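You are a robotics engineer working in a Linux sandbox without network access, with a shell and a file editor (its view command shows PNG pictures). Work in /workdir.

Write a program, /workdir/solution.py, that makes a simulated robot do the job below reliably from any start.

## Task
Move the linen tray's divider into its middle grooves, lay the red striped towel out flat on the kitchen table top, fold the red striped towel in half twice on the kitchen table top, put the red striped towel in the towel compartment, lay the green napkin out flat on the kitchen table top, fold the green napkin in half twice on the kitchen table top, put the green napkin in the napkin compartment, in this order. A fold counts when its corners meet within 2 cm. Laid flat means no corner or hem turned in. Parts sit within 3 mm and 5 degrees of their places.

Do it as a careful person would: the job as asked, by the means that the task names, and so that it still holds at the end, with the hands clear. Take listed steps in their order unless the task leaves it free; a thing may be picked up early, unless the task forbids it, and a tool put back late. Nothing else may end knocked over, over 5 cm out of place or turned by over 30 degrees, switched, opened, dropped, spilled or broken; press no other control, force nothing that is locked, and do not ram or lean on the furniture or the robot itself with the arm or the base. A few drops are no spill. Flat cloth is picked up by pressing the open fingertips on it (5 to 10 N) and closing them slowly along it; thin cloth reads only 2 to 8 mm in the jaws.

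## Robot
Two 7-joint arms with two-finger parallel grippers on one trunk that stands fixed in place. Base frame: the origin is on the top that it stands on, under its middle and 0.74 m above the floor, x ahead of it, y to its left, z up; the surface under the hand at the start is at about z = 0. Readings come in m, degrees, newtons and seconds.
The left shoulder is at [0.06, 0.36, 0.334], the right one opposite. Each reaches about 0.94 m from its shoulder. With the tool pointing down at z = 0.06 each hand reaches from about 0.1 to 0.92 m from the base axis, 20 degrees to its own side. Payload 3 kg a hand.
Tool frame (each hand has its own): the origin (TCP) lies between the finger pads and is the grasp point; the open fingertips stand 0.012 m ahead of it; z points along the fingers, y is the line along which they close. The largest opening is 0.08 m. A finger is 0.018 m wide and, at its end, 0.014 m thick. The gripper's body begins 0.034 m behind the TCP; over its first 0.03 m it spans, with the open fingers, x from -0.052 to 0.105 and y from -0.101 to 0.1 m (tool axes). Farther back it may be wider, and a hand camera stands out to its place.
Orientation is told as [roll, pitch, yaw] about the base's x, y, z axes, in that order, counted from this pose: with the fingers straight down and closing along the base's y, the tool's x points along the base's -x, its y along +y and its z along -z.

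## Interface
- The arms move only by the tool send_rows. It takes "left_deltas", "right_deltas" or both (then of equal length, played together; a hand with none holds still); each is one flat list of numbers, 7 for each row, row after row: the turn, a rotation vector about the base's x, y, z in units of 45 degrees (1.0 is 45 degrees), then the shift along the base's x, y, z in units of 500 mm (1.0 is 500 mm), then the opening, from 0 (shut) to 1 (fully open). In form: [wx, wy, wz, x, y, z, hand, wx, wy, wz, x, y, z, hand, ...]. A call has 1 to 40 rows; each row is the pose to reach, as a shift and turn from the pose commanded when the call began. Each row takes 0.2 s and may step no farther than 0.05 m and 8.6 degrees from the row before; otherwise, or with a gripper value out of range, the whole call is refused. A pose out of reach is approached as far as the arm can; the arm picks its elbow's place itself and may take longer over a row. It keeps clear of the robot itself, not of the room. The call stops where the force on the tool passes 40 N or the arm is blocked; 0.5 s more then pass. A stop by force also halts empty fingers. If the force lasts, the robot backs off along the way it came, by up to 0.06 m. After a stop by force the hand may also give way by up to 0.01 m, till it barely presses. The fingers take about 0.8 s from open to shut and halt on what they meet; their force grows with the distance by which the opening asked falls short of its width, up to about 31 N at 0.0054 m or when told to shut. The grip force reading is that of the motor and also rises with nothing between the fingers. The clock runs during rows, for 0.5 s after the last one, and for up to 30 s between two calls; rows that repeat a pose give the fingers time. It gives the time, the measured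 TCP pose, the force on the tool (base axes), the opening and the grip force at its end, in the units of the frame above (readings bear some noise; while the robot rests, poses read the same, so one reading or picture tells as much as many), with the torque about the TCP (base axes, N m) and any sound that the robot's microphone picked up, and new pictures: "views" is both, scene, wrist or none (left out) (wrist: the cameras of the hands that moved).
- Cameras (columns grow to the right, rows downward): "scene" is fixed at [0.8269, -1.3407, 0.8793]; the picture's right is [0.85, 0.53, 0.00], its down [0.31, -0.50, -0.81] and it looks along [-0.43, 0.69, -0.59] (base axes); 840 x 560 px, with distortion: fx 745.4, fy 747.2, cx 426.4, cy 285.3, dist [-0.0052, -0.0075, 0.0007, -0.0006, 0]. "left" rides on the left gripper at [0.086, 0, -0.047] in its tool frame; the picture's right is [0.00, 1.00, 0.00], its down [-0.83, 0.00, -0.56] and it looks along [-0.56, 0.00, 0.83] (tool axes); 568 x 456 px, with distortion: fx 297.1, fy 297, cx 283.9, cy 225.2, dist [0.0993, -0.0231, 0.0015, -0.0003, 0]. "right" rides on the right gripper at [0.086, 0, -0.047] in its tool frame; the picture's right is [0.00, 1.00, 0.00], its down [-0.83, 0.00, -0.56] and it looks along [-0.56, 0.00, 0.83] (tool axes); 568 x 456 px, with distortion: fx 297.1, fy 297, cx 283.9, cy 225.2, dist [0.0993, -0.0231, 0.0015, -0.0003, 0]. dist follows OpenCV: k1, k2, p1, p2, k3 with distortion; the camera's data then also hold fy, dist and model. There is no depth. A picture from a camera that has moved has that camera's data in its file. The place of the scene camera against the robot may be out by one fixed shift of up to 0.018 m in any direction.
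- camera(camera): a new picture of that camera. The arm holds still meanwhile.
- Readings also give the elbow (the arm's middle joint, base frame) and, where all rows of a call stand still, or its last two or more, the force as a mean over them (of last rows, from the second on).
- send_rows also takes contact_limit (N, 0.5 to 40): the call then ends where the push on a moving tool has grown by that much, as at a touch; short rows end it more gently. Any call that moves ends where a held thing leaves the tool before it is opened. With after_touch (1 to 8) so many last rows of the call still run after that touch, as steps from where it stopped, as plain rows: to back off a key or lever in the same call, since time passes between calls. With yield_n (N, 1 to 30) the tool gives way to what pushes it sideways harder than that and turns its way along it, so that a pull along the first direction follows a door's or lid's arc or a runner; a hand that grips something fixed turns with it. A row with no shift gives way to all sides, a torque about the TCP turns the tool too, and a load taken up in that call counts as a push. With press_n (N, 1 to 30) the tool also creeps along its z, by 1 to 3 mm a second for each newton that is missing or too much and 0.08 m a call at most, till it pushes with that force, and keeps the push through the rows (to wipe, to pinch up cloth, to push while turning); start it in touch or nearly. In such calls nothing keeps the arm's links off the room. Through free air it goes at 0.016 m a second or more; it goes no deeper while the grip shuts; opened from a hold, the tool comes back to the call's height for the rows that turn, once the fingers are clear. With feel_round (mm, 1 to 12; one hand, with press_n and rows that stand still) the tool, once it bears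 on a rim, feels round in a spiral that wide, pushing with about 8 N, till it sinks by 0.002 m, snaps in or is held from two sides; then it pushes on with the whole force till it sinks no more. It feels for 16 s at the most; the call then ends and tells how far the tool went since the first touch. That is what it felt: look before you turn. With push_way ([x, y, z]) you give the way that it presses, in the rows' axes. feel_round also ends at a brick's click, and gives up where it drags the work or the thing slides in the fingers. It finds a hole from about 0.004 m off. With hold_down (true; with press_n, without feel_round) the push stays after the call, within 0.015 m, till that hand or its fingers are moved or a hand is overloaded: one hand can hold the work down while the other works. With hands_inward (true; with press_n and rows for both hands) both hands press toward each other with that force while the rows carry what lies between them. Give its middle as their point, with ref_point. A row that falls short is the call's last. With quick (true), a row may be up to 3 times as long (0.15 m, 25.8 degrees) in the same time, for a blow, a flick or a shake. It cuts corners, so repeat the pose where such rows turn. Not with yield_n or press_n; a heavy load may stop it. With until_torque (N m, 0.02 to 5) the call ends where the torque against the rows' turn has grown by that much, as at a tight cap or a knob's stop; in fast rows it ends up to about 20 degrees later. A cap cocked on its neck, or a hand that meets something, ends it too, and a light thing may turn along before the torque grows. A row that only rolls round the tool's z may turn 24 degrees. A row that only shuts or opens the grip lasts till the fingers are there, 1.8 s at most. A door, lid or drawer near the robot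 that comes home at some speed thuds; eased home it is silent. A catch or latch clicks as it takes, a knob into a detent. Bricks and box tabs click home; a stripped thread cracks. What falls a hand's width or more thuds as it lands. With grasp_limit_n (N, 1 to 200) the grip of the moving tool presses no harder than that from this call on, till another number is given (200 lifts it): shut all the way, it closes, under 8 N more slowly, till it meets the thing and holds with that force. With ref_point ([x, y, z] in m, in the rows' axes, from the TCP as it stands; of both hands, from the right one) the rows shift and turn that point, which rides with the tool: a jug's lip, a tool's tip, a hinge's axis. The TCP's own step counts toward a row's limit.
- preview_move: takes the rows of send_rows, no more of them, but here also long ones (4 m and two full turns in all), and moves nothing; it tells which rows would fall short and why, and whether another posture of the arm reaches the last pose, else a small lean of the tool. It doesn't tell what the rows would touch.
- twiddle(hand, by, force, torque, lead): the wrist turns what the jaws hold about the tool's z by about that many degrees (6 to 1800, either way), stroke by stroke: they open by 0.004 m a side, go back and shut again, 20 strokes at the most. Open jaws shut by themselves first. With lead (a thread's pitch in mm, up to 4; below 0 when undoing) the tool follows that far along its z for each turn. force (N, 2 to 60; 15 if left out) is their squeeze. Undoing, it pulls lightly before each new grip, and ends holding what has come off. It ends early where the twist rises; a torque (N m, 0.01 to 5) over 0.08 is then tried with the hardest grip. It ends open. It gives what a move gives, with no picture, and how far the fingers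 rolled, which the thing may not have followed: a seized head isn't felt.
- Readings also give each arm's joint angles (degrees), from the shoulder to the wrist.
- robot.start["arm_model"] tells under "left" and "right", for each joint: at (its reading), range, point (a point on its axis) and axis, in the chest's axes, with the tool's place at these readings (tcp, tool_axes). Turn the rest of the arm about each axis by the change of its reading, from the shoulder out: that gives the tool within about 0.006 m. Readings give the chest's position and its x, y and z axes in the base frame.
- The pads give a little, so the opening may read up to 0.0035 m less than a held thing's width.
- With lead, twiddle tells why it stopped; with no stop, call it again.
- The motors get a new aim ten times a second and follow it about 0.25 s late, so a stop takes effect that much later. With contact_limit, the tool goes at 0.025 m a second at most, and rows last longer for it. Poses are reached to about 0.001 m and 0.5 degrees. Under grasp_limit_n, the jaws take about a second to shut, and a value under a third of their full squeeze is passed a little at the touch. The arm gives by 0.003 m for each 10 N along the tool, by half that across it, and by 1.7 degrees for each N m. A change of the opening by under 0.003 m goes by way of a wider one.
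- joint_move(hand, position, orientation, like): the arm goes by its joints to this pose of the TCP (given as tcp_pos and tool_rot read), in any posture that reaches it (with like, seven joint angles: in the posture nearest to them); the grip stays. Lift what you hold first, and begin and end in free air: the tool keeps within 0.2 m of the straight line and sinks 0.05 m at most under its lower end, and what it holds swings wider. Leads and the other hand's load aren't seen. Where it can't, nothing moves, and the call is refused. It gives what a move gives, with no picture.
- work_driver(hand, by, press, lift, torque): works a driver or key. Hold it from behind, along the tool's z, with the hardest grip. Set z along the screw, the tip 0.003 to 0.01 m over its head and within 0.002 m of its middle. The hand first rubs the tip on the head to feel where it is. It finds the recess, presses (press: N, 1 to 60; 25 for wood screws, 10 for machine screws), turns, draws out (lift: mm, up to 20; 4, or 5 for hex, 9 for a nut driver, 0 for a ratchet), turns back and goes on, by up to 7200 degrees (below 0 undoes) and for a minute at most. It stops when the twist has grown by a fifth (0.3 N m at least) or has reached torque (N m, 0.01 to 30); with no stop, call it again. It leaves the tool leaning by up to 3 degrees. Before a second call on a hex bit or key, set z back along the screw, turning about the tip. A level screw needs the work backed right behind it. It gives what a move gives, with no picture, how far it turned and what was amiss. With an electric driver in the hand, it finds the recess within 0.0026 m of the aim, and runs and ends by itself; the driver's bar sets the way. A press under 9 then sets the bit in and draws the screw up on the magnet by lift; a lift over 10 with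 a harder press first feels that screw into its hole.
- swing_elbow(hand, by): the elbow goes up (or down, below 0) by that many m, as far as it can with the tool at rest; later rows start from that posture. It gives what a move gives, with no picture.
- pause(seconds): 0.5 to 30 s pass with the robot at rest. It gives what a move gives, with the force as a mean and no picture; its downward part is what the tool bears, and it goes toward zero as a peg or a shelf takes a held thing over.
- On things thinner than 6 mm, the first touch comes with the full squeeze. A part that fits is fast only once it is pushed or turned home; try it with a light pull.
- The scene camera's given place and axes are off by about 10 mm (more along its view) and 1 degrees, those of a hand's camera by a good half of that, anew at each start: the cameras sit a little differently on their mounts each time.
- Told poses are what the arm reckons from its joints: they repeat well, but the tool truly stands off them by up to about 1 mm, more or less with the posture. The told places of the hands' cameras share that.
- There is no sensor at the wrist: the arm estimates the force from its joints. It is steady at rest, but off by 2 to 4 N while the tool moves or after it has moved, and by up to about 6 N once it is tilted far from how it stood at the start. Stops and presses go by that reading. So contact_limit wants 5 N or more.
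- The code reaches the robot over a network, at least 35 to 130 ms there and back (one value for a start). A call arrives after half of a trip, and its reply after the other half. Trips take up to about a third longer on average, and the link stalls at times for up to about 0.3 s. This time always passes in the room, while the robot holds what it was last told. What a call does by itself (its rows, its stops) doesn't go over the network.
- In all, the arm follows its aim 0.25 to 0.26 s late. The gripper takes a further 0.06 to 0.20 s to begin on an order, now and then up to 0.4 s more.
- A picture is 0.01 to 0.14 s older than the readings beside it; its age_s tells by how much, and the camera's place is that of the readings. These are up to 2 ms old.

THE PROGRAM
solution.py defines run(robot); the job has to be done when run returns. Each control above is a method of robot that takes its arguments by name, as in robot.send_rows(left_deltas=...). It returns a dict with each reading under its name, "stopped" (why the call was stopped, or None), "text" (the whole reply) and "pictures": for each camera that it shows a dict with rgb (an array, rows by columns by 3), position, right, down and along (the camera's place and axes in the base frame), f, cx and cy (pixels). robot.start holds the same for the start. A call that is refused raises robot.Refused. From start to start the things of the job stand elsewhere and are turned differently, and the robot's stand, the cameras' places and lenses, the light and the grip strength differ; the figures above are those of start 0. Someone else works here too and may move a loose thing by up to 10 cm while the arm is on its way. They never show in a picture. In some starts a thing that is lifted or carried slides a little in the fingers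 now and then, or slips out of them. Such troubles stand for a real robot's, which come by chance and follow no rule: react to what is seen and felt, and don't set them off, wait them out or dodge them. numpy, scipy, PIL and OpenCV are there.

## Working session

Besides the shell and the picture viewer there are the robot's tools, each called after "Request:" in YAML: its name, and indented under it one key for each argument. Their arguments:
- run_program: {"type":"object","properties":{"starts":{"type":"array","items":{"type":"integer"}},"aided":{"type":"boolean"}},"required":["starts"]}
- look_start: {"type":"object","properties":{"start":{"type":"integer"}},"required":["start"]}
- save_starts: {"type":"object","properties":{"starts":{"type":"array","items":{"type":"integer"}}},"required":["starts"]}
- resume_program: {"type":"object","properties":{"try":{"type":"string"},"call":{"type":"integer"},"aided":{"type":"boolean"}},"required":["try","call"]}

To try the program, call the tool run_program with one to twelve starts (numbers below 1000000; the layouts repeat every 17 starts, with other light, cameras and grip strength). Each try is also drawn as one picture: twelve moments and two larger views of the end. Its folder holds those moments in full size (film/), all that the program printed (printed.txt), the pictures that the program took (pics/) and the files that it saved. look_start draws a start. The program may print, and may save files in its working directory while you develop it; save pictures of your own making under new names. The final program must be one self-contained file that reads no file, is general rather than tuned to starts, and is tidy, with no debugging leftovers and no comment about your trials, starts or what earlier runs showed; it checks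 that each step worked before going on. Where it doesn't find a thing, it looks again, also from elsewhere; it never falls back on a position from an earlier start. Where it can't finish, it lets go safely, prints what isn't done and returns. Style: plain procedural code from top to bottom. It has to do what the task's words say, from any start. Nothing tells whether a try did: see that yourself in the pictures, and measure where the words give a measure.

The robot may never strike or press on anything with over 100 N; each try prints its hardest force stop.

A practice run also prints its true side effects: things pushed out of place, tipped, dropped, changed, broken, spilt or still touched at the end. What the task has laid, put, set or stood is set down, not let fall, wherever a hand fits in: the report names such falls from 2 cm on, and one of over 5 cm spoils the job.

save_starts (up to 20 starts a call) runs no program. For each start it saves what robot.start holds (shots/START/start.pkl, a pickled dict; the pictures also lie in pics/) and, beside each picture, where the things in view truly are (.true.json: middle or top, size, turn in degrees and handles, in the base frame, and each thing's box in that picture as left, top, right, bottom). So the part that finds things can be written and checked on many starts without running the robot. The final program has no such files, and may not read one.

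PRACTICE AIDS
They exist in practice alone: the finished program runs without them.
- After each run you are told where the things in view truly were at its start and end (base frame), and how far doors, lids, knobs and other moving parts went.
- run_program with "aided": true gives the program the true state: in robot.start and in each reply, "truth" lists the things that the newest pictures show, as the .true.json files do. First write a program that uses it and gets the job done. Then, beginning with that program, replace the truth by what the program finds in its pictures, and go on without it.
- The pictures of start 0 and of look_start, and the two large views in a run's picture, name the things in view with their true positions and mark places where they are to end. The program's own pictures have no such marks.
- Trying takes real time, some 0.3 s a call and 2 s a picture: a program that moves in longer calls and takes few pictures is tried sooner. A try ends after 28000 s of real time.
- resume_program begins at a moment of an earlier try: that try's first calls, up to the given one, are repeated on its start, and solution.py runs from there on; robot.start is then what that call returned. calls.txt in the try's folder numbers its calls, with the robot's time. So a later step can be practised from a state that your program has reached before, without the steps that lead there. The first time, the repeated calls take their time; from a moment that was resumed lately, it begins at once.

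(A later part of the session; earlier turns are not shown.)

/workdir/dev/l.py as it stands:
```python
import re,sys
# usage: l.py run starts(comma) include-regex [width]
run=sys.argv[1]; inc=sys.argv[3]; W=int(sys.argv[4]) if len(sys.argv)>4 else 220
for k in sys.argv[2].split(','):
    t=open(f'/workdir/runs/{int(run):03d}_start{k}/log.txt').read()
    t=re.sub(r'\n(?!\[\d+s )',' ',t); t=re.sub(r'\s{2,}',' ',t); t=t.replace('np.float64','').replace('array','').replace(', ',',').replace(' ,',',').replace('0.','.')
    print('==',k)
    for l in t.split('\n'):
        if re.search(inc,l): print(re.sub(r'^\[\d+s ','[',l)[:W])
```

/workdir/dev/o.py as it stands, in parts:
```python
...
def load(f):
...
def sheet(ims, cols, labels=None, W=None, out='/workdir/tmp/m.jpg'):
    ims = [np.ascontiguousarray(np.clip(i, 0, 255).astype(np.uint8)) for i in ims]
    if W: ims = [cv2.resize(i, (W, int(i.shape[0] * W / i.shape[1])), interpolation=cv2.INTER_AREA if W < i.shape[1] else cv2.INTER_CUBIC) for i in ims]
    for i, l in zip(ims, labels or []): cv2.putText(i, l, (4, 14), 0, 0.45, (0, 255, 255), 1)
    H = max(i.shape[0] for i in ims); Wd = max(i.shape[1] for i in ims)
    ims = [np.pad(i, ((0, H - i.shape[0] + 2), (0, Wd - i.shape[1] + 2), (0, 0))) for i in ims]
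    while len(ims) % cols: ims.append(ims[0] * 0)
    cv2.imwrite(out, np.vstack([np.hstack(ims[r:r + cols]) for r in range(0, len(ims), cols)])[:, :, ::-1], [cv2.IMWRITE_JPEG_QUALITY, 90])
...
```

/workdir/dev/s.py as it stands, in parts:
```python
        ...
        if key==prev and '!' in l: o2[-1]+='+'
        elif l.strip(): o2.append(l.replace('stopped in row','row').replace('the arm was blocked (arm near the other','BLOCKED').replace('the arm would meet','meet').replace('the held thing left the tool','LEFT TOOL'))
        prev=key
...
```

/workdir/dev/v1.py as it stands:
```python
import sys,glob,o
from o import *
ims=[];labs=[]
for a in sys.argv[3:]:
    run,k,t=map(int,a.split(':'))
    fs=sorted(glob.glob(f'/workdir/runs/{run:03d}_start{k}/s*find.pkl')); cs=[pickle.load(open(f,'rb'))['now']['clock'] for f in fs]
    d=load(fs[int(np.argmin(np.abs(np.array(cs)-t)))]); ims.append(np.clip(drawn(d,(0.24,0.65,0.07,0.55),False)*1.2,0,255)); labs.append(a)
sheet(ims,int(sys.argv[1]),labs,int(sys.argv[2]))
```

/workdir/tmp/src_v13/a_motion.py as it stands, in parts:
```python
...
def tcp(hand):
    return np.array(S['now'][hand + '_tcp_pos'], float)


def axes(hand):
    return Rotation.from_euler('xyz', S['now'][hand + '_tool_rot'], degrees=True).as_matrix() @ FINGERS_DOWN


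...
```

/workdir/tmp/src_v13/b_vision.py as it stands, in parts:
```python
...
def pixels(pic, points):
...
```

View /workdir/tmp/m.jpg

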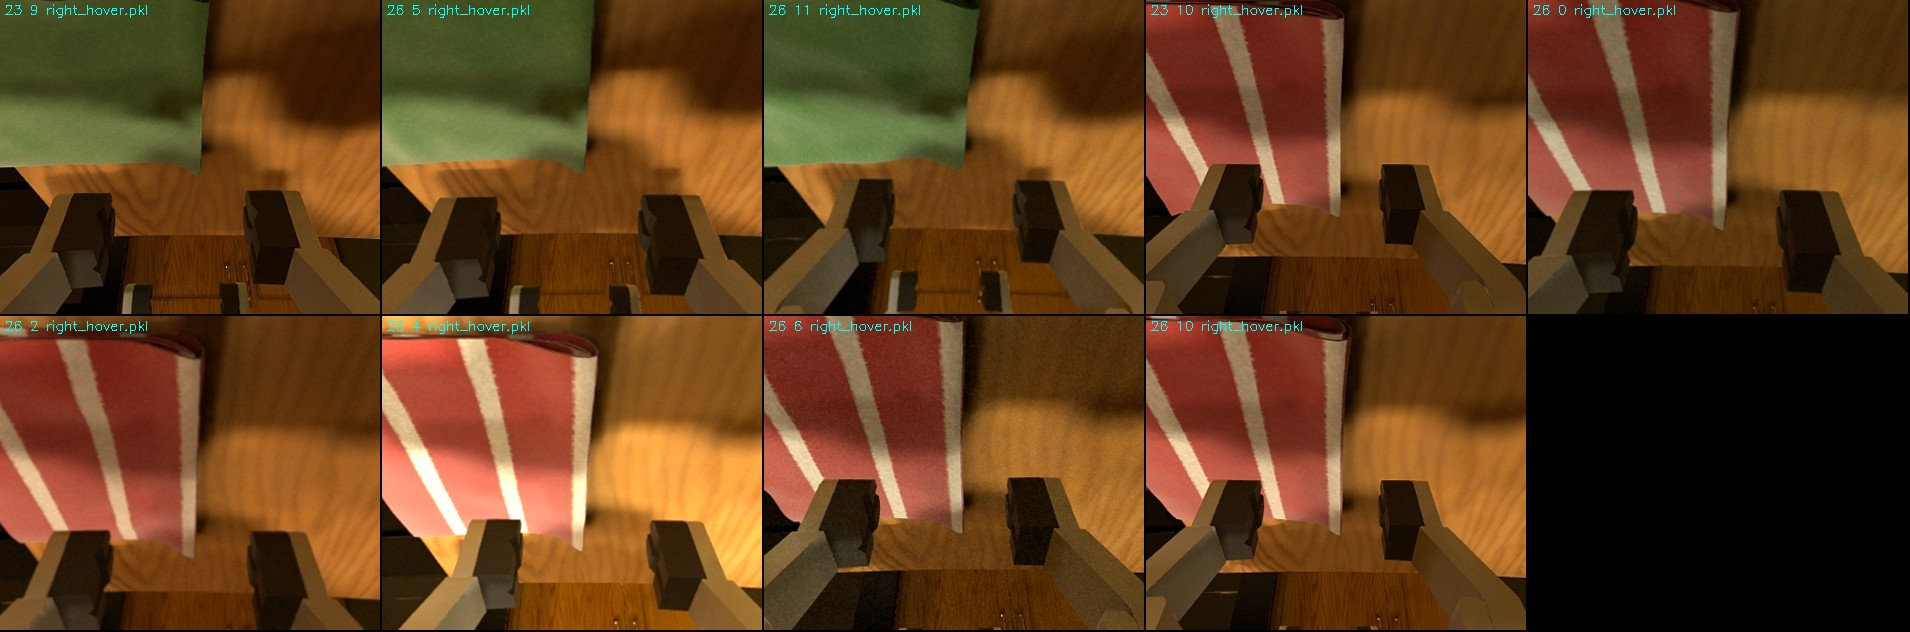

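```bash
cd /workdir/dev; R=../runs; python3 l.py 026 7,9,11 'FOLD' 420 | sed -E 's/ q\[[^]]*\]//g; s/ F\[[^]]*\]//g' | head -16; python3 o.py raw 6 320 $(ls $R/026_start7/*_{hung,laid}.pkl | sort | head -3) $(ls $R/026_start9/*_{hung,laid}.pkl | sort | head -6) $(ls $R/026_start11/*_{hung,laid}.pkl | sort | head -3)
```

```text
== 7
[452.3 c228] FOLD hung L [.591,.075,.186] [0,-7,179] w.0021 g41 R [.3,.074,.185] [0,-8,0] w.0019 g40 [[.289,.068,.023],[.607,.059,.03],[.614,.059,.031],[.294,.082,.026]]
[456.8 c230] FOLD laid L [.59,.317,.02] [0,-7,179] w.0021 g42 R [.299,.317,.02] [0,-8,0] w.0019 g41 [[.291,.17,.007],[.611,.179,.004],[.621,.186,.002],[.294,.175,.006]]
== 9
[248.4 c130] FOLD hung L [.592,.075,.186] [0,-8,-179] w.0022 g22 R [.299,.075,.186] [0,-7,0] w.0022 g23 [[.289,.068,.024],[.304,.088,.029],[.625,.071,.046],[.612,.069,.026]]
[253.0 c132] FOLD laid L [.591,.317,.021] [0,-7,-179] w.0022 g22 R [.3,.317,.02] [0,-8,0] w.0022 g23 [[.287,.171,.001],[.302,.178,.002],[.626,.191,-.006],[.614,.172,.002]]
[533.3 c273] FOLD hung L [.591,.074,.187] [0,-7,179] w.0019 g23 R [.299,.075,.185] [0,-8,0] w.0022 g23 [[.61,.073,.024],[.295,.05,.029],[.286,.09,.027],[.605,.073,.026]]
[537.9 c275] FOLD laid L [.591,.317,.021] [0,-7,-179] w.0022 g23 R [.3,.317,.021] [0,-8,0] w.0022 g24 [[.612,.171,.006],[.29,.173,.017],[.284,.174,.003],[.609,.176,.001]]
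== 11
[28.8 c147] FOLD hung L [.591,.073,.186] [0,-8,-180] w.002 g39 R [.299,.074,.186] [0,-7,0] w.002 g40 [[.608,.077,.025],[.605,.079,.027],[.288,.089,.026],[.291,.065,.028]]
[285.4 c149] FOLD laid L [.591,.316,.021] [0,-7,-180] w.002 g39 R [.3,.316,.02] [0,-8,0] w.002 g40 [[.61,.17,.001],[.61,.177,.001],[.287,.174,.001],[.288,.171,.001]]
[338.2 c174] FOLD hung L [.644,.297,.191] [0,-14,-89] w.0024 g31 R [.644,.164,.191] [0,-14,90] w.0034 g26 [[.651,.147,.034],[.65,.154,.026],[.645,.151,.03],[.636,.154,.033]]
[342.2 c176] FOLD laid L [.466,.312,.03] [0,-13,-90] w.0024 g32 R [.465,.178,.03] [0,-13,90] w.0034 g26 [[.606,.164,.005],[.608,.169,.003],[.598,.166,.003],[.598,.165,.002]]
```

View /workdir/tmp/m.jpg

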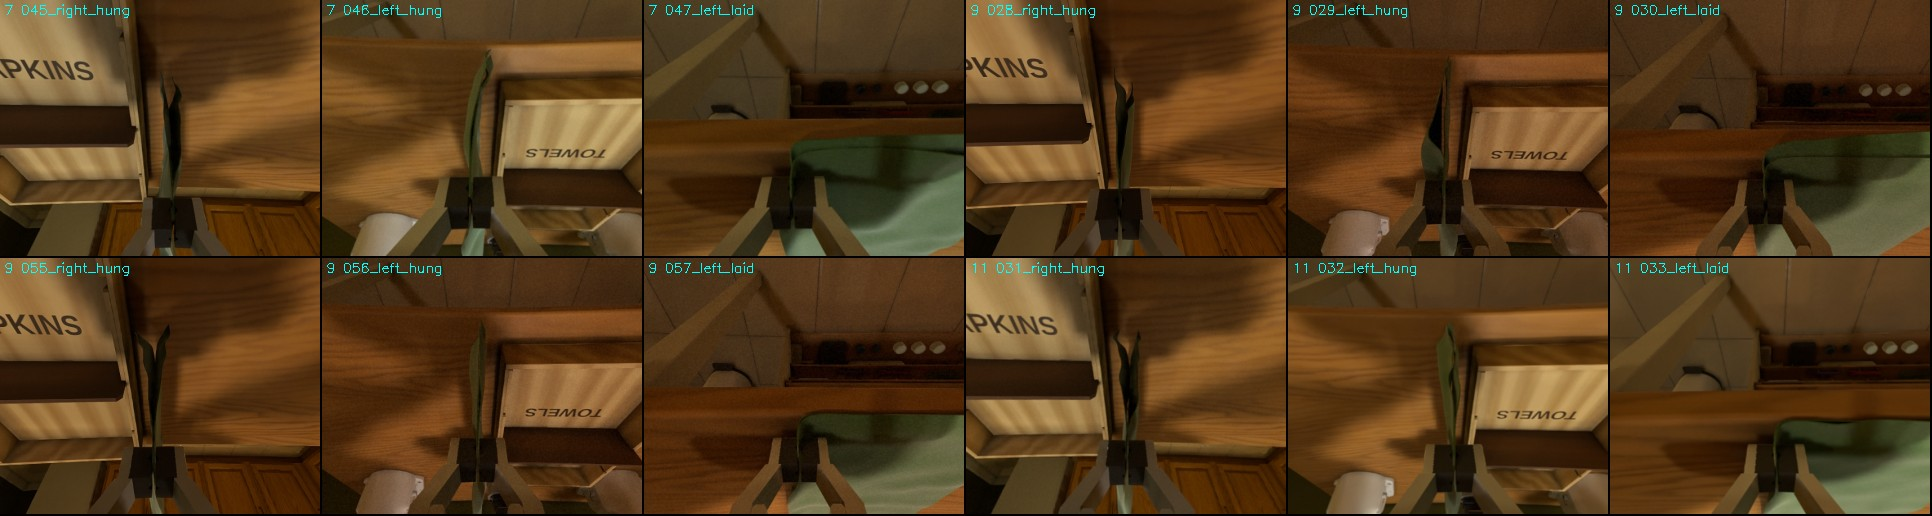

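```bash
cd /workdir/dev; cat > z4.py <<'EOF'
import sys,glob,o
from o import *
ims=[];labs=[]
for a in sys.argv[1:]:
    run,k,h,n=a.split(':')
    f=sorted(glob.glob(f'/workdir/runs/{int(run):03d}_start{k}/s*_{h}_hung.pkl'))[int(n)]
    d=load(f); im=d['pic']['rgb'].astype(float); u,v=pixels(d['pic'],tcp(h)+axes(h)[:,2]*0.012).astype(int)
    im=im[max(v-190,0):v+50,u-70:u+70]; ims.append(255*(im/np.percentile(im,99.5))**0.6); labs.append(a)
sheet(ims,6,labs,310)
EOF
python3 z4.py 26:9:left:0 26:9:left:1 26:7:left:0 26:7:right:0 26:8:right:0 26:8:left:0 26:11:left:0 26:5:left:0 26:0:right:0 26:10:right:0 23:2:right:0 23:1:left:0; python3 l.py 026 8,10,0 'FOLD hung' 420 | sed -E 's/ q\[[^]]*\]//g; s/ F\[[^]]*\]//g' | grep -v '\[.64'
```

```text
== 8
[244.1 c121] FOLD hung L [.589,.075,.24] [0,-8,180] w.0024 g34 R [.305,.075,.24] [0,-8,0] w.0024 g28 [[.59,.077,.024],[.281,.056,.048],[.291,.078,.026],[.601,.081,.024]]
[555.4 c279] FOLD hung L [.59,.075,.24] [0,-7,-180] w.0024 g34 R [.304,.074,.24] [0,-8,0] w.0024 g35 [[.298,.048,.025],[.599,.064,.024],[.604,.081,.024],[.302,.102,.033]]
== 10
[206.8 c111] FOLD hung L [.585,.074,.241] [0,-8,179] w.0024 g32 R [.307,.074,.24] [0,-8,0] w.0024 g32 [[.281,.092,.031],[.592,.069,.026],[.591,.065,.023],[.292,.044,.049]]
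== 0
[305.3 c161] FOLD hung L [.588,.076,.24] [0,-8,179] w.0024 g32 R [.302,.075,.24] [0,-7,0] w.0025 g25 [[.289,.086,.028],[.596,.077,.022],[.603,.072,.021],[.294,.055,.026]]Traceback (most recent call last):
  File "/workdir/dev/z4.py", line 6, in <module>
    f=sorted(glob.glob(f'/workdir/runs/{int(run):03d}_start{k}/s*_{h}_hung.pkl'))[int(n)]
      ~~~~~~~~~~~~~~~~~~~~~~~~~~~~~~~~~~~~~~~~~~~~~~~~~~~~~~~~~~~~~~~~~~~~~~~~~~~^^^^^^^^
IndexError: list index out of range
```

View /workdir/tmp/m.jpg

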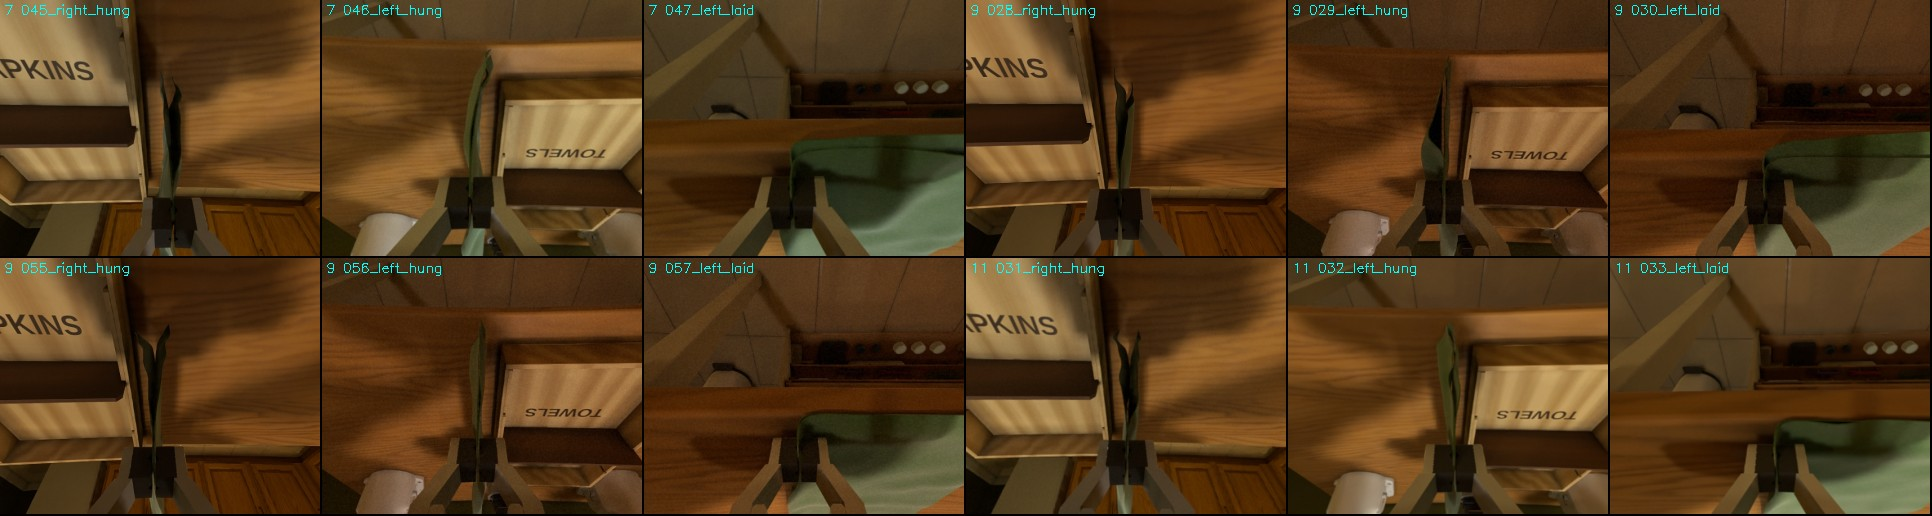

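```bash
cd /workdir/dev; python3 z4.py 26:9:left:0 26:9:left:1 26:7:left:0 26:7:right:0 26:8:right:0 26:8:left:0 26:11:left:0 26:5:left:0 26:0:right:0 26:10:right:0 26:4:right:0 26:2:right:0
```

```text
(no output)
```

View /workdir/tmp/m.jpg

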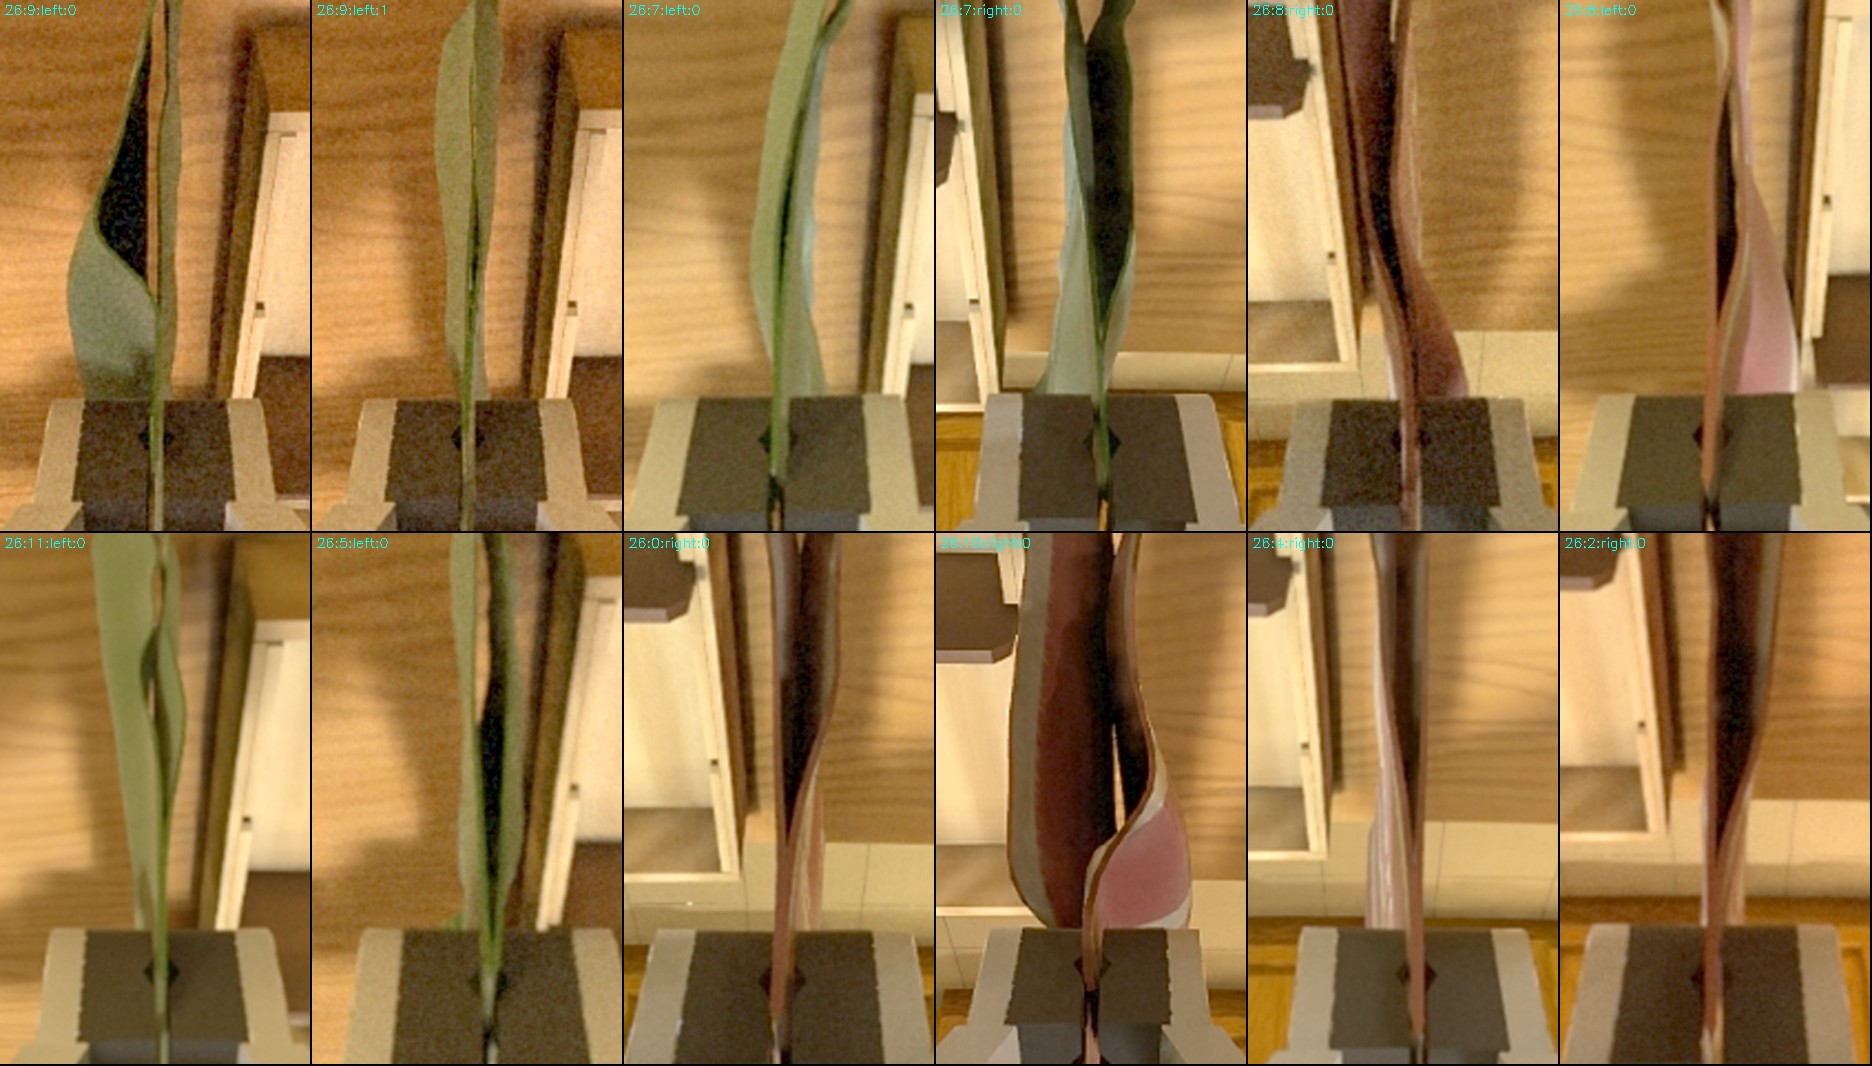

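```bash
cd /workdir/dev; python3 l.py 026 8,10,4,7 '!!' 330 | grep -v 'as much as' | sed -E 's/ the commanded pose[^[]*//; s/stopped in row//' | cut -c1-300; sed -i 's/(0.24,0.65,0.07,0.55),False/(0.17,0.65,0.03,0.55),True/' v1.py; python3 v1.py 5 380 26:3:157 26:3:261 26:3:369 26:7:181 26:6:554 26:6:609 26:0:577 26:1:145 26:10:469 26:11:580
```

```text
== 8
[226.4 c108] !! out of reach ['left hand out of reach,approached as far as the arm can: row 12 (row 12: the arm would meet the other arm; short by .02 m and 5.0 degrees)'] R [.285,.3,.12] [0,-8,1] F[-1,-1,2] w.05 g0 q[68,39,4,93,-15,44,81] L [.557,.323,.118] [0,-7,-173] F[1,0,2] w.05 g0 q[-68,49,73,
== 10
[51.9 c35] !!  4 (right hand): the force on the tool passed its limit at 40 N (the readings are from after the [] R [.05,-.665,.016] [0,14,-19] F[0,0,1] w.0412 g0 q[-76,16,-17,161,-50,11,-23]
[53.4 c36] !!  4 (right hand): the force on the tool passed its limit at 40 N (the readings are from after the [] R [.05,-.666,.017] [1,14,-18] F[0,0,0] w.0312 g0 q[-77,16,-16,161,-49,11,-25]
[55.2 c37] !!  6 (right hand): the force on the tool passed its limit at 40 N (the readings are from after the [] R [.05,-.666,.015] [1,14,-18] F[0,-1,0] w.0146 g0 q[-77,16,-16,161,-48,11,-26]
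[57.3 c38] !!  1 (right hand): the force on the tool passed its limit at 40 N (the readings are from after the [] R [.05,-.667,.016] [1,14,-18] F[0,0,2] w.0024 g32 q[-77,16,-16,161,-48,11,-26]
[373.2 c196] !!  6 (left hand): the force on the tool passed its limit at 40 N (the readings are from after the [] L [.41,.33,.014] [0,2,-20] F[0,0,2] w.0234 g0 q[9,18,-2,159,6,4,-20]
[375.5 c197] !!  6 (left hand): the force on the tool passed its limit at 40 N (the readings are from after the [] L [.41,.329,.015] [0,2,-20] F[-1,0,1] w.0108 g1 q[9,18,-2,159,6,4,-20]
[606.3 c309] !! out of reach ['left hand out of reach,approached as far as the arm can: row 11 (row 11: the arm would meet the other arm; short by .013 m and 4.0 degrees)'] R [.277,.296,.118] [0,-7,8] F[-1,0,1] w.046 g0 q[74,38,-1,95,-8,43,70] L [.542,.338,.117] [0,-6,-167] F[-1,1,0] w.0456 g0 q[-71
[609.1 c311] !! out of reach ['left hand out of reach,approached as far as the arm can: row 2 (row 2: the arm would meet the other arm; short by .019 m and 6.0 degrees)','right hand out of reach,approached as far as the arm can: row 2 (row 2: the arm would meet the other arm; short by .011 m and 4.0
[609.1 c311] TROUBLE out of reach L [.553,.324,.108] [0,-7,-173] F[-1,0,0] w.0496 g0 q[-71,60,77,127,-66,67,-127] R [.277,.302,.109] [0,-7,4] F[0,0,0] w.05 g0 q[75,40,-2,93,-7,43,74] [2188s 609.1 c311] STOPPED Traceback (most recent call last): File "solution.py",line 1718,in run do_cloth(cloth) ~~~
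== 4
[52.3 c35] !!  4 (right hand): the force on the tool passed its limit at 40 N (the readings are from after the [] R [.035,-.658,.014] [1,5,-59] F[1,1,-1] w.0421 g0 q[-84,16,-8,166,1,2,-33]
[53.6 c36] !!  4 (right hand): the force on the tool passed its limit at 40 N (the readings are from after the [] R [.035,-.659,.014] [1,5,-59] F[0,2,-1] w.0312 g0 q[-85,15,-7,166,1,3,-34]
[54.9 c37] !!  4 (right hand): the force on the tool passed its limit at 40 N (the readings are from after the [] R [.035,-.659,.014] [1,5,-59] F[1,1,-1] w.025 g0 q[-86,15,-6,166,1,2,-34]
== 7
[92.7 c51] !!  10 (left hand): the force on the tool passed its limit at 40 N (the readings are from after the [] L [.439,.337,.015] [0,0,-38] F[0,0,0] w.0023 g38 q[10,20,-2,155,18,3,-49]
[96.0 c53] !!  1 (left hand): the force on the tool passed its limit at 40 N (the readings are from after the [] L [.439,.337,.015] [0,0,-38] F[0,0,2] w.0021 g39 q[10,20,-2,155,18,3,-49]
[535.9 c270] !! out of reach ["left hand out of reach,approached as far as the arm can: row 3 (row 3: the arm would meet the robot's body; short by .021 m and .0 degrees)"] L [.288,.456,.058] [0,12,-1] F[0,0,0] w.05 g0 q[58,-3,-85,173,-26,19,-2]
[537.5 c272] !! out of reach ["left hand out of reach,approached as far as the arm can: row 1 (row 1: the arm would meet the robot's body; short by .022 m and .0 degrees)"] L [.288,.456,.058] [0,12,-1] F[0,0,-1] w.05 g0 q[58,-2,-85,173,-26,19,-2]
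```

View /workdir/tmp/m.jpg

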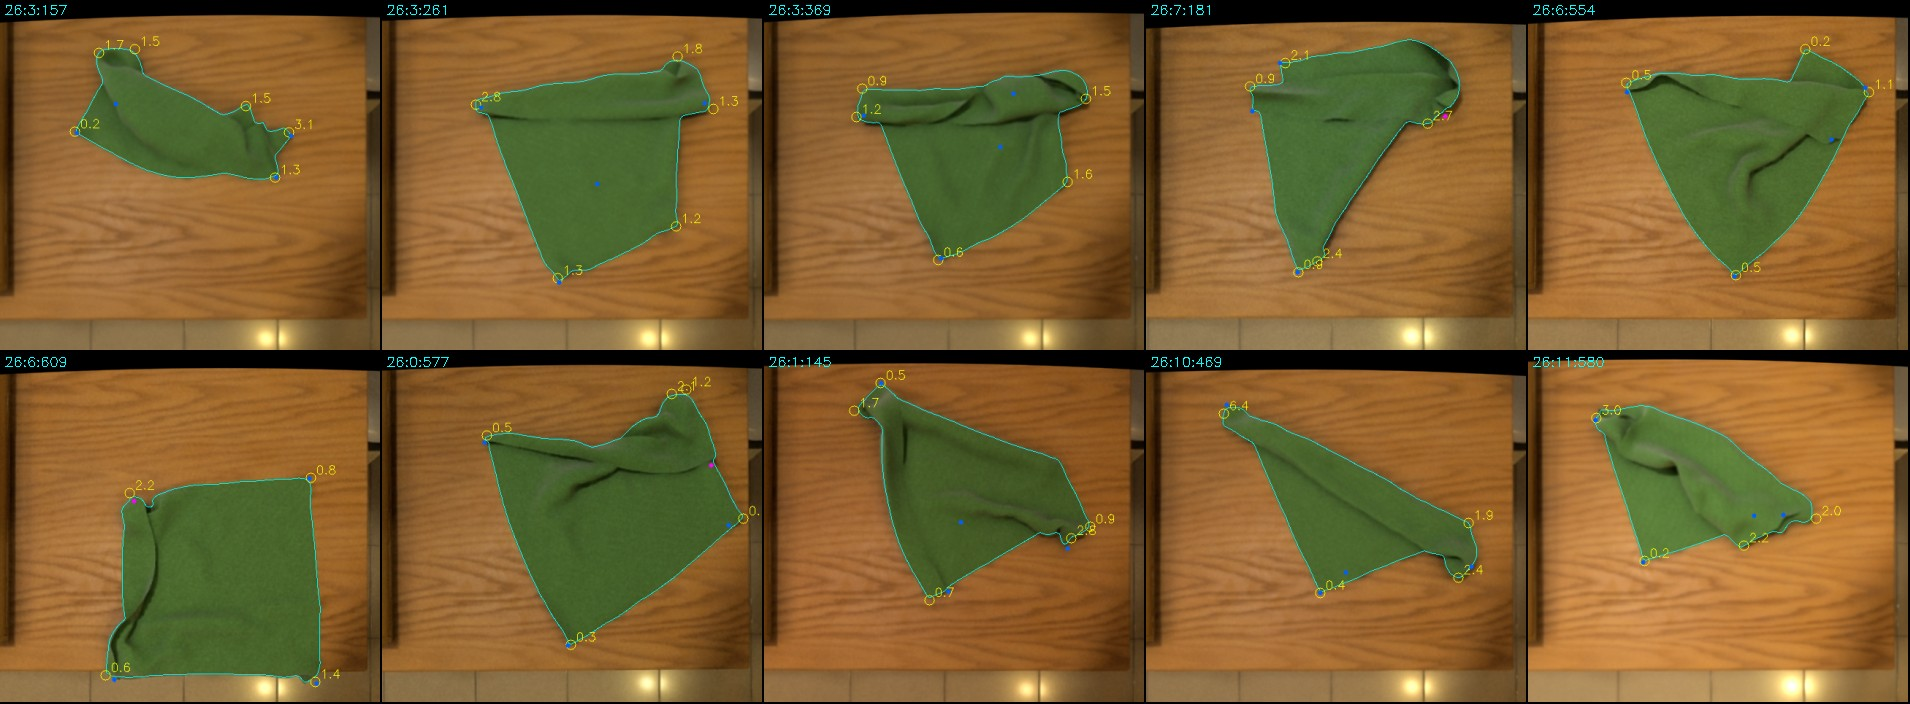

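```bash
cd /workdir; ls; wc -l src/*.py; cat src/a_motion.py
```

```text
__pycache__
build.sh
dev
pics
runs
shots
solution.py
src
start0
tmp
  270 src/a_motion.py
  282 src/b_vision.py
  135 src/c_room.py
  337 src/d_hands.py
  429 src/e_spread.py
  276 src/f_fold.py
   54 src/z_dev.py
 1783 total
"""Set the linen tray's divider, then lay out, fold twice and put away the towel and the napkin.

Lengths are in metres and angles in degrees, in the robot's base frame.
"""
from itertools import permutations

import cv2
import numpy as np
from scipy.optimize import least_squares
from scipy.spatial.transform import Rotation

HANDS = ('left', 'right')
OTHER = {'left': 'right', 'right': 'left'}
SIDE = {'left': 1, 'right': -1}
SHOULDER = {'left': np.array([0.06, 0.36]), 'right': np.array([0.06, -0.36])}
SHOULDER_Z = 0.334
FINGERS_DOWN = np.diag([-1.0, 1.0, -1.0])
CAMERA_IN_TOOL = np.array([0.086, 0.0, -0.047])
CAMERA_SLANT = 34
BODY = np.array([(x, y, -0.034) for x in (-0.052, 0, 0.052) for y in np.linspace(-0.101, 0.101, 9)]
                + [(x, y, -0.034) for x in (0.08, 0.105) for y in (-0.035, 0, 0.035)])
WIDE = 0.08
UP = np.array([0.0, 0.0, 1.0])

S = {}  # the robot, its latest readings and what has been measured in the room


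class Trouble(Exception):
    """A step did not work."""


MISHAPS = (Trouble, ValueError, LookupError, TypeError, cv2.error)  # the latter come of a picture that shows too little


# ---------------------------------------------------------------- geometry

def unit(v):
    return np.asarray(v, float) / max(np.linalg.norm(v), 1e-9)


def gap(a, b):
    return float(np.linalg.norm(np.asarray(a, float) - b))


def heading(v):
    return float(np.degrees(np.arctan2(v[1], v[0])))


def toward(degrees):
    return np.array([np.cos(np.radians(degrees)), np.sin(np.radians(degrees))])


def across(v):
    return np.array([-v[1], v[0]])


def wrap(angle, period=360):
    return (angle + period / 2) % period - period / 2


def at(xy, z):
    return np.array([xy[0], xy[1], z], float)


def leaning(direction, degrees):
    """The lean that swings the fingers from straight down toward a direction."""
    return -across(toward(direction)) * np.radians(degrees)


def tool_axes(yaw, lean):
    turn = Rotation.from_rotvec([lean[0], lean[1], 0]) * Rotation.from_euler('z', yaw, degrees=True)
    return turn.as_matrix() @ FINGERS_DOWN


def bearing(hand, p):
    return heading(np.asarray(p[:2]) - SHOULDER[hand])


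def radius(hand, p):
    return gap(p[:2], SHOULDER[hand])


def reaches(hand, p, lean):
    """Whether the wrist is neither too far from the shoulder nor too near."""
    fingers = tool_axes(0, lean)[:, 2]
    wrist = p - 0.21 * fingers
    s = fingers[:2] @ toward(bearing(hand, wrist))
    out, up = radius(hand, wrist) - 0.088 * np.sqrt(1 - s * s), wrist[2] - 0.088 * s - SHOULDER_Z
    return np.hypot(out, up) <= 0.685 and out >= np.interp(p[2], [0.02, 0.15, 0.3], [0.198, 0.255, 0.28])


def headroom(p, yaw, lean):
    """How far the gripper's body stays over the table, the tray's rim and the divider."""
    body = p + BODY @ tool_axes(yaw, lean).T
    along = (body[:, :2] - S['tray']['middle']) @ S['tray']['along']
    under = np.where(over_tray(body, 0.006), np.where(np.abs(along) < 0.055, DIVIDER_TOP, TRAY_RIM), 0)
    return float(np.min(body[:, 2] - under))


def least_lean(hand, p, yaw):
    """The least lean with which the arm reaches a place and the gripper's body clears the tray."""
    leans = (leaning(bearing(hand, p), degrees) for degrees in sorted(range(-44, 86, 2), key=abs))
    lean = next((lean for lean in leans if reaches(hand, p, lean)), np.zeros(2))
    if p[2] > 0.08:
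        return lean
    leans = (lean + leaning(-90 if p[1] > S['tray']['middle'][1] else 90, degrees) for degrees in range(0, 33, 2))
    return max(leans, key=lambda lean: min(headroom(p, yaw, lean), 0.005))


def easy_yaw(hand, p, yaw, period=360):
    """The equivalent yaw nearest to the middle of the wrist's range."""
    middle = bearing(hand, p) - 45 * SIDE[hand]
    return middle + wrap(yaw - middle, period)


# ---------------------------------------------------------------- motion

def call(control, **arguments):
    try:
        reply = getattr(S['robot'], control)(**arguments)
    except S['robot'].Refused as refusal:
        raise Trouble(f'{control} was refused: {refusal}')
    S['now'].update({k: v for k, v in reply.items() if k != 'pictures'})
    dev_call(reply)
    return reply


def tcp(hand):
    return np.array(S['now'][hand + '_tcp_pos'], float)


def axes(hand):
    return Rotation.from_euler('xyz', S['now'][hand + '_tool_rot'], degrees=True).as_matrix() @ FINGERS_DOWN


def jaws(hand):
    return S['now'][hand + '_gripper_width']


def squeeze(hand):
    return S['now'][hand + '_grasp_force']


def holding(hand):
    return S['aim'][hand][2] == 0 and jaws(hand) > 0.0004


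def read_aim(hand, near_yaw, opening):
    """Take the measured orientation as the commanded one."""
    lean = Rotation.align_vectors([axes(hand)[:, 2]], [-UP])[0]
    yaw = heading((lean.inv().as_matrix() @ axes(hand) @ FINGERS_DOWN)[:, 0])
    S['aim'][hand] = (near_yaw + wrap(yaw - near_yaw), lean.as_rotvec()[:2], opening)


def way(p=None, yaw=None, opening=None, lean=None):
    """A waypoint. What is left out stays as it is; with a new place, the lean is that needed to reach it."""
    return p, yaw, lean, opening


def viewpoint(camera, yaw, slant):
    """The waypoint that puts a hand's camera at a place, looking so far up from straight down."""
    lean = leaning(yaw, slant - CAMERA_SLANT)
    return way(np.array(camera, float) - tool_axes(yaw, lean) @ CAMERA_IN_TOOL, yaw, WIDE, lean)


def here(hand, opening=None):
    yaw, lean, aimed = S['aim'][hand]
    return tcp(hand), yaw, lean, aimed if opening is None else opening


def between(a, b, share):
    return tuple(x + share * (y - x) for x, y in zip(a, b))


def turn_between(a, b):
    return np.degrees(Rotation.from_matrix(tool_axes(*a[1:3]) @ tool_axes(*b[1:3]).T).magnitude())


def plan(ways, step, ease):
    """Rows through the waypoints of one hand or both. With ease, they start and end gently over so many rows."""
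    nodes = {}
    for hand, points in ways.items():
        nodes[hand] = [here(hand)]
        for p, yaw, lean, opening in points:
            if p is not None:
                p = np.array(p, float)
                lean = least_lean(hand, p, nodes[hand][-1][1] if yaw is None else yaw) if lean is None else np.array(lean, float)
            nodes[hand].append(tuple(old if new is None else new for old, new in zip(nodes[hand][-1], (p, yaw, lean, opening))))
    legs = []
    for k in range(len(points)):
        rows = 1e-3
        for path in nodes.values():
            parts = [between(path[k], path[k + 1], share) for share in np.linspace(0, 1, 7)]
            turn = 6 * max(turn_between(a, b) for a, b in zip(parts, parts[1:]))
            rows = max(rows, gap(path[k][0], path[k + 1][0]) / step, turn / 8.0)
        legs.append(rows if ease else np.ceil(rows))
    ends = np.r_[0, np.cumsum(legs)]
    count = int(np.ceil(ends[-1] + ease))
    pace = np.minimum(np.minimum(np.arange(count), np.arange(count)[::-1]) + 0.5, max(ease, 0.5))
    places = np.interp(np.cumsum(pace) / pace.sum() * ends[-1], ends, np.arange(len(ends)))
    leg = np.minimum(places.astype(int), len(legs) - 1)
    return {hand: [between(path[k], path[k + 1], s - k) for k, s in zip(leg, places)] for hand, path in nodes.items()}


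def deltas(hand, rows):
    flat = []
    for p, yaw, lean, opening in rows:
        turn = Rotation.from_matrix(tool_axes(yaw, lean) @ axes(hand).T).as_rotvec(degrees=True)
        flat += [*(turn / 45), *((p - tcp(hand)) / 0.5), np.clip(opening / WIDE, 0, 1)]
    return [float(x) for x in flat]


def play(rows, **options):
    """Send rows; returns why they ended early, or None."""
    for first in range(0, len(next(iter(rows.values()))), 40):
        part = {hand: rows[hand][first:first + 40] for hand in rows}
        reply = call('send_rows', **{hand + '_deltas': deltas(hand, part[hand]) for hand in part}, **options)
        why = reply['stopped'] or ('out of reach' if 'out of reach' in reply['text'] else None)
        for hand in part:
            S['aim'][hand] = part[hand][-1][1:]
            if why:
                row = min(part[hand], key=lambda r: gap(r[0], tcp(hand)) + 0.1 * np.linalg.norm(tool_axes(*r[1:3]) - axes(hand)))
                read_aim(hand, row[1], row[3])
        if why:
            log('   !!', why[:110], [l for l in reply['text'].split('\n') if 'out of reach' in l], *[st(h) for h in rows])
            return why
    return None


def raise_elbow(hand, beyond):
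    """Bring an elbow that has swung sideways by so many degrees back up, and a shoulder that has turned over back round."""
    q = S['now'][hand + '_joint angles']
    try:
        if abs(q[2]) > 90 and S['aim'][hand][2] > 0 and tcp(hand)[2] > 0.2:
            call('joint_move', hand=hand, position=tcp(hand).tolist(), orientation=list(S['now'][hand + '_tool_rot']),
                 like=[float(angle) for angle in (wrap(q[0] + q[2]), -q[1], 0, q[3], 0, q[5], q[6])])
            log('UNFLIP', q, st(hand))
        elif abs(q[2]) >= beyond:
            call('swing_elbow', hand=hand, by=0.3)
            log('elbow', q, st(hand))
    except Trouble as trouble:
        log('ELBOW refused', trouble, q)


def move(step=0.045, ease=0, **ways):
    """Take one hand or both through their waypoints, given as left=[...] and right=[...]."""
    rows = plan(ways, step, ease)
    why = play(rows)
    if why and 'in row 1 ' in why and 'left the tool' not in why:  # a push that was left over from the last call
        rows = plan(ways, step, ease)
        why = play(rows)
    if why == 'out of reach':
        for hand in rows:
            raise_elbow(hand, 10)
        done = min(range(len(rows[hand])), key=lambda k: sum(gap(rows[h][k][0], tcp(h)) + 0.002 * turn_between(rows[h][k], here(h)) for h in rows))
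        why = play(plan({h: rows[h][done:][::-3][::-1] for h in rows}, step, 0))
    if why and ('left the tool' in why or any(gap(rows[h][-1][0], tcp(h)) > 0.012 for h in rows)):
        raise Trouble(why)


def go(hand, *points, **options):
    move(**{hand: points}, **options)


def grip(hands, opening):
    return play({hand: [here(hand, opening)] for hand in hands})


def rest(seconds):
    call('pause', seconds=seconds)
```

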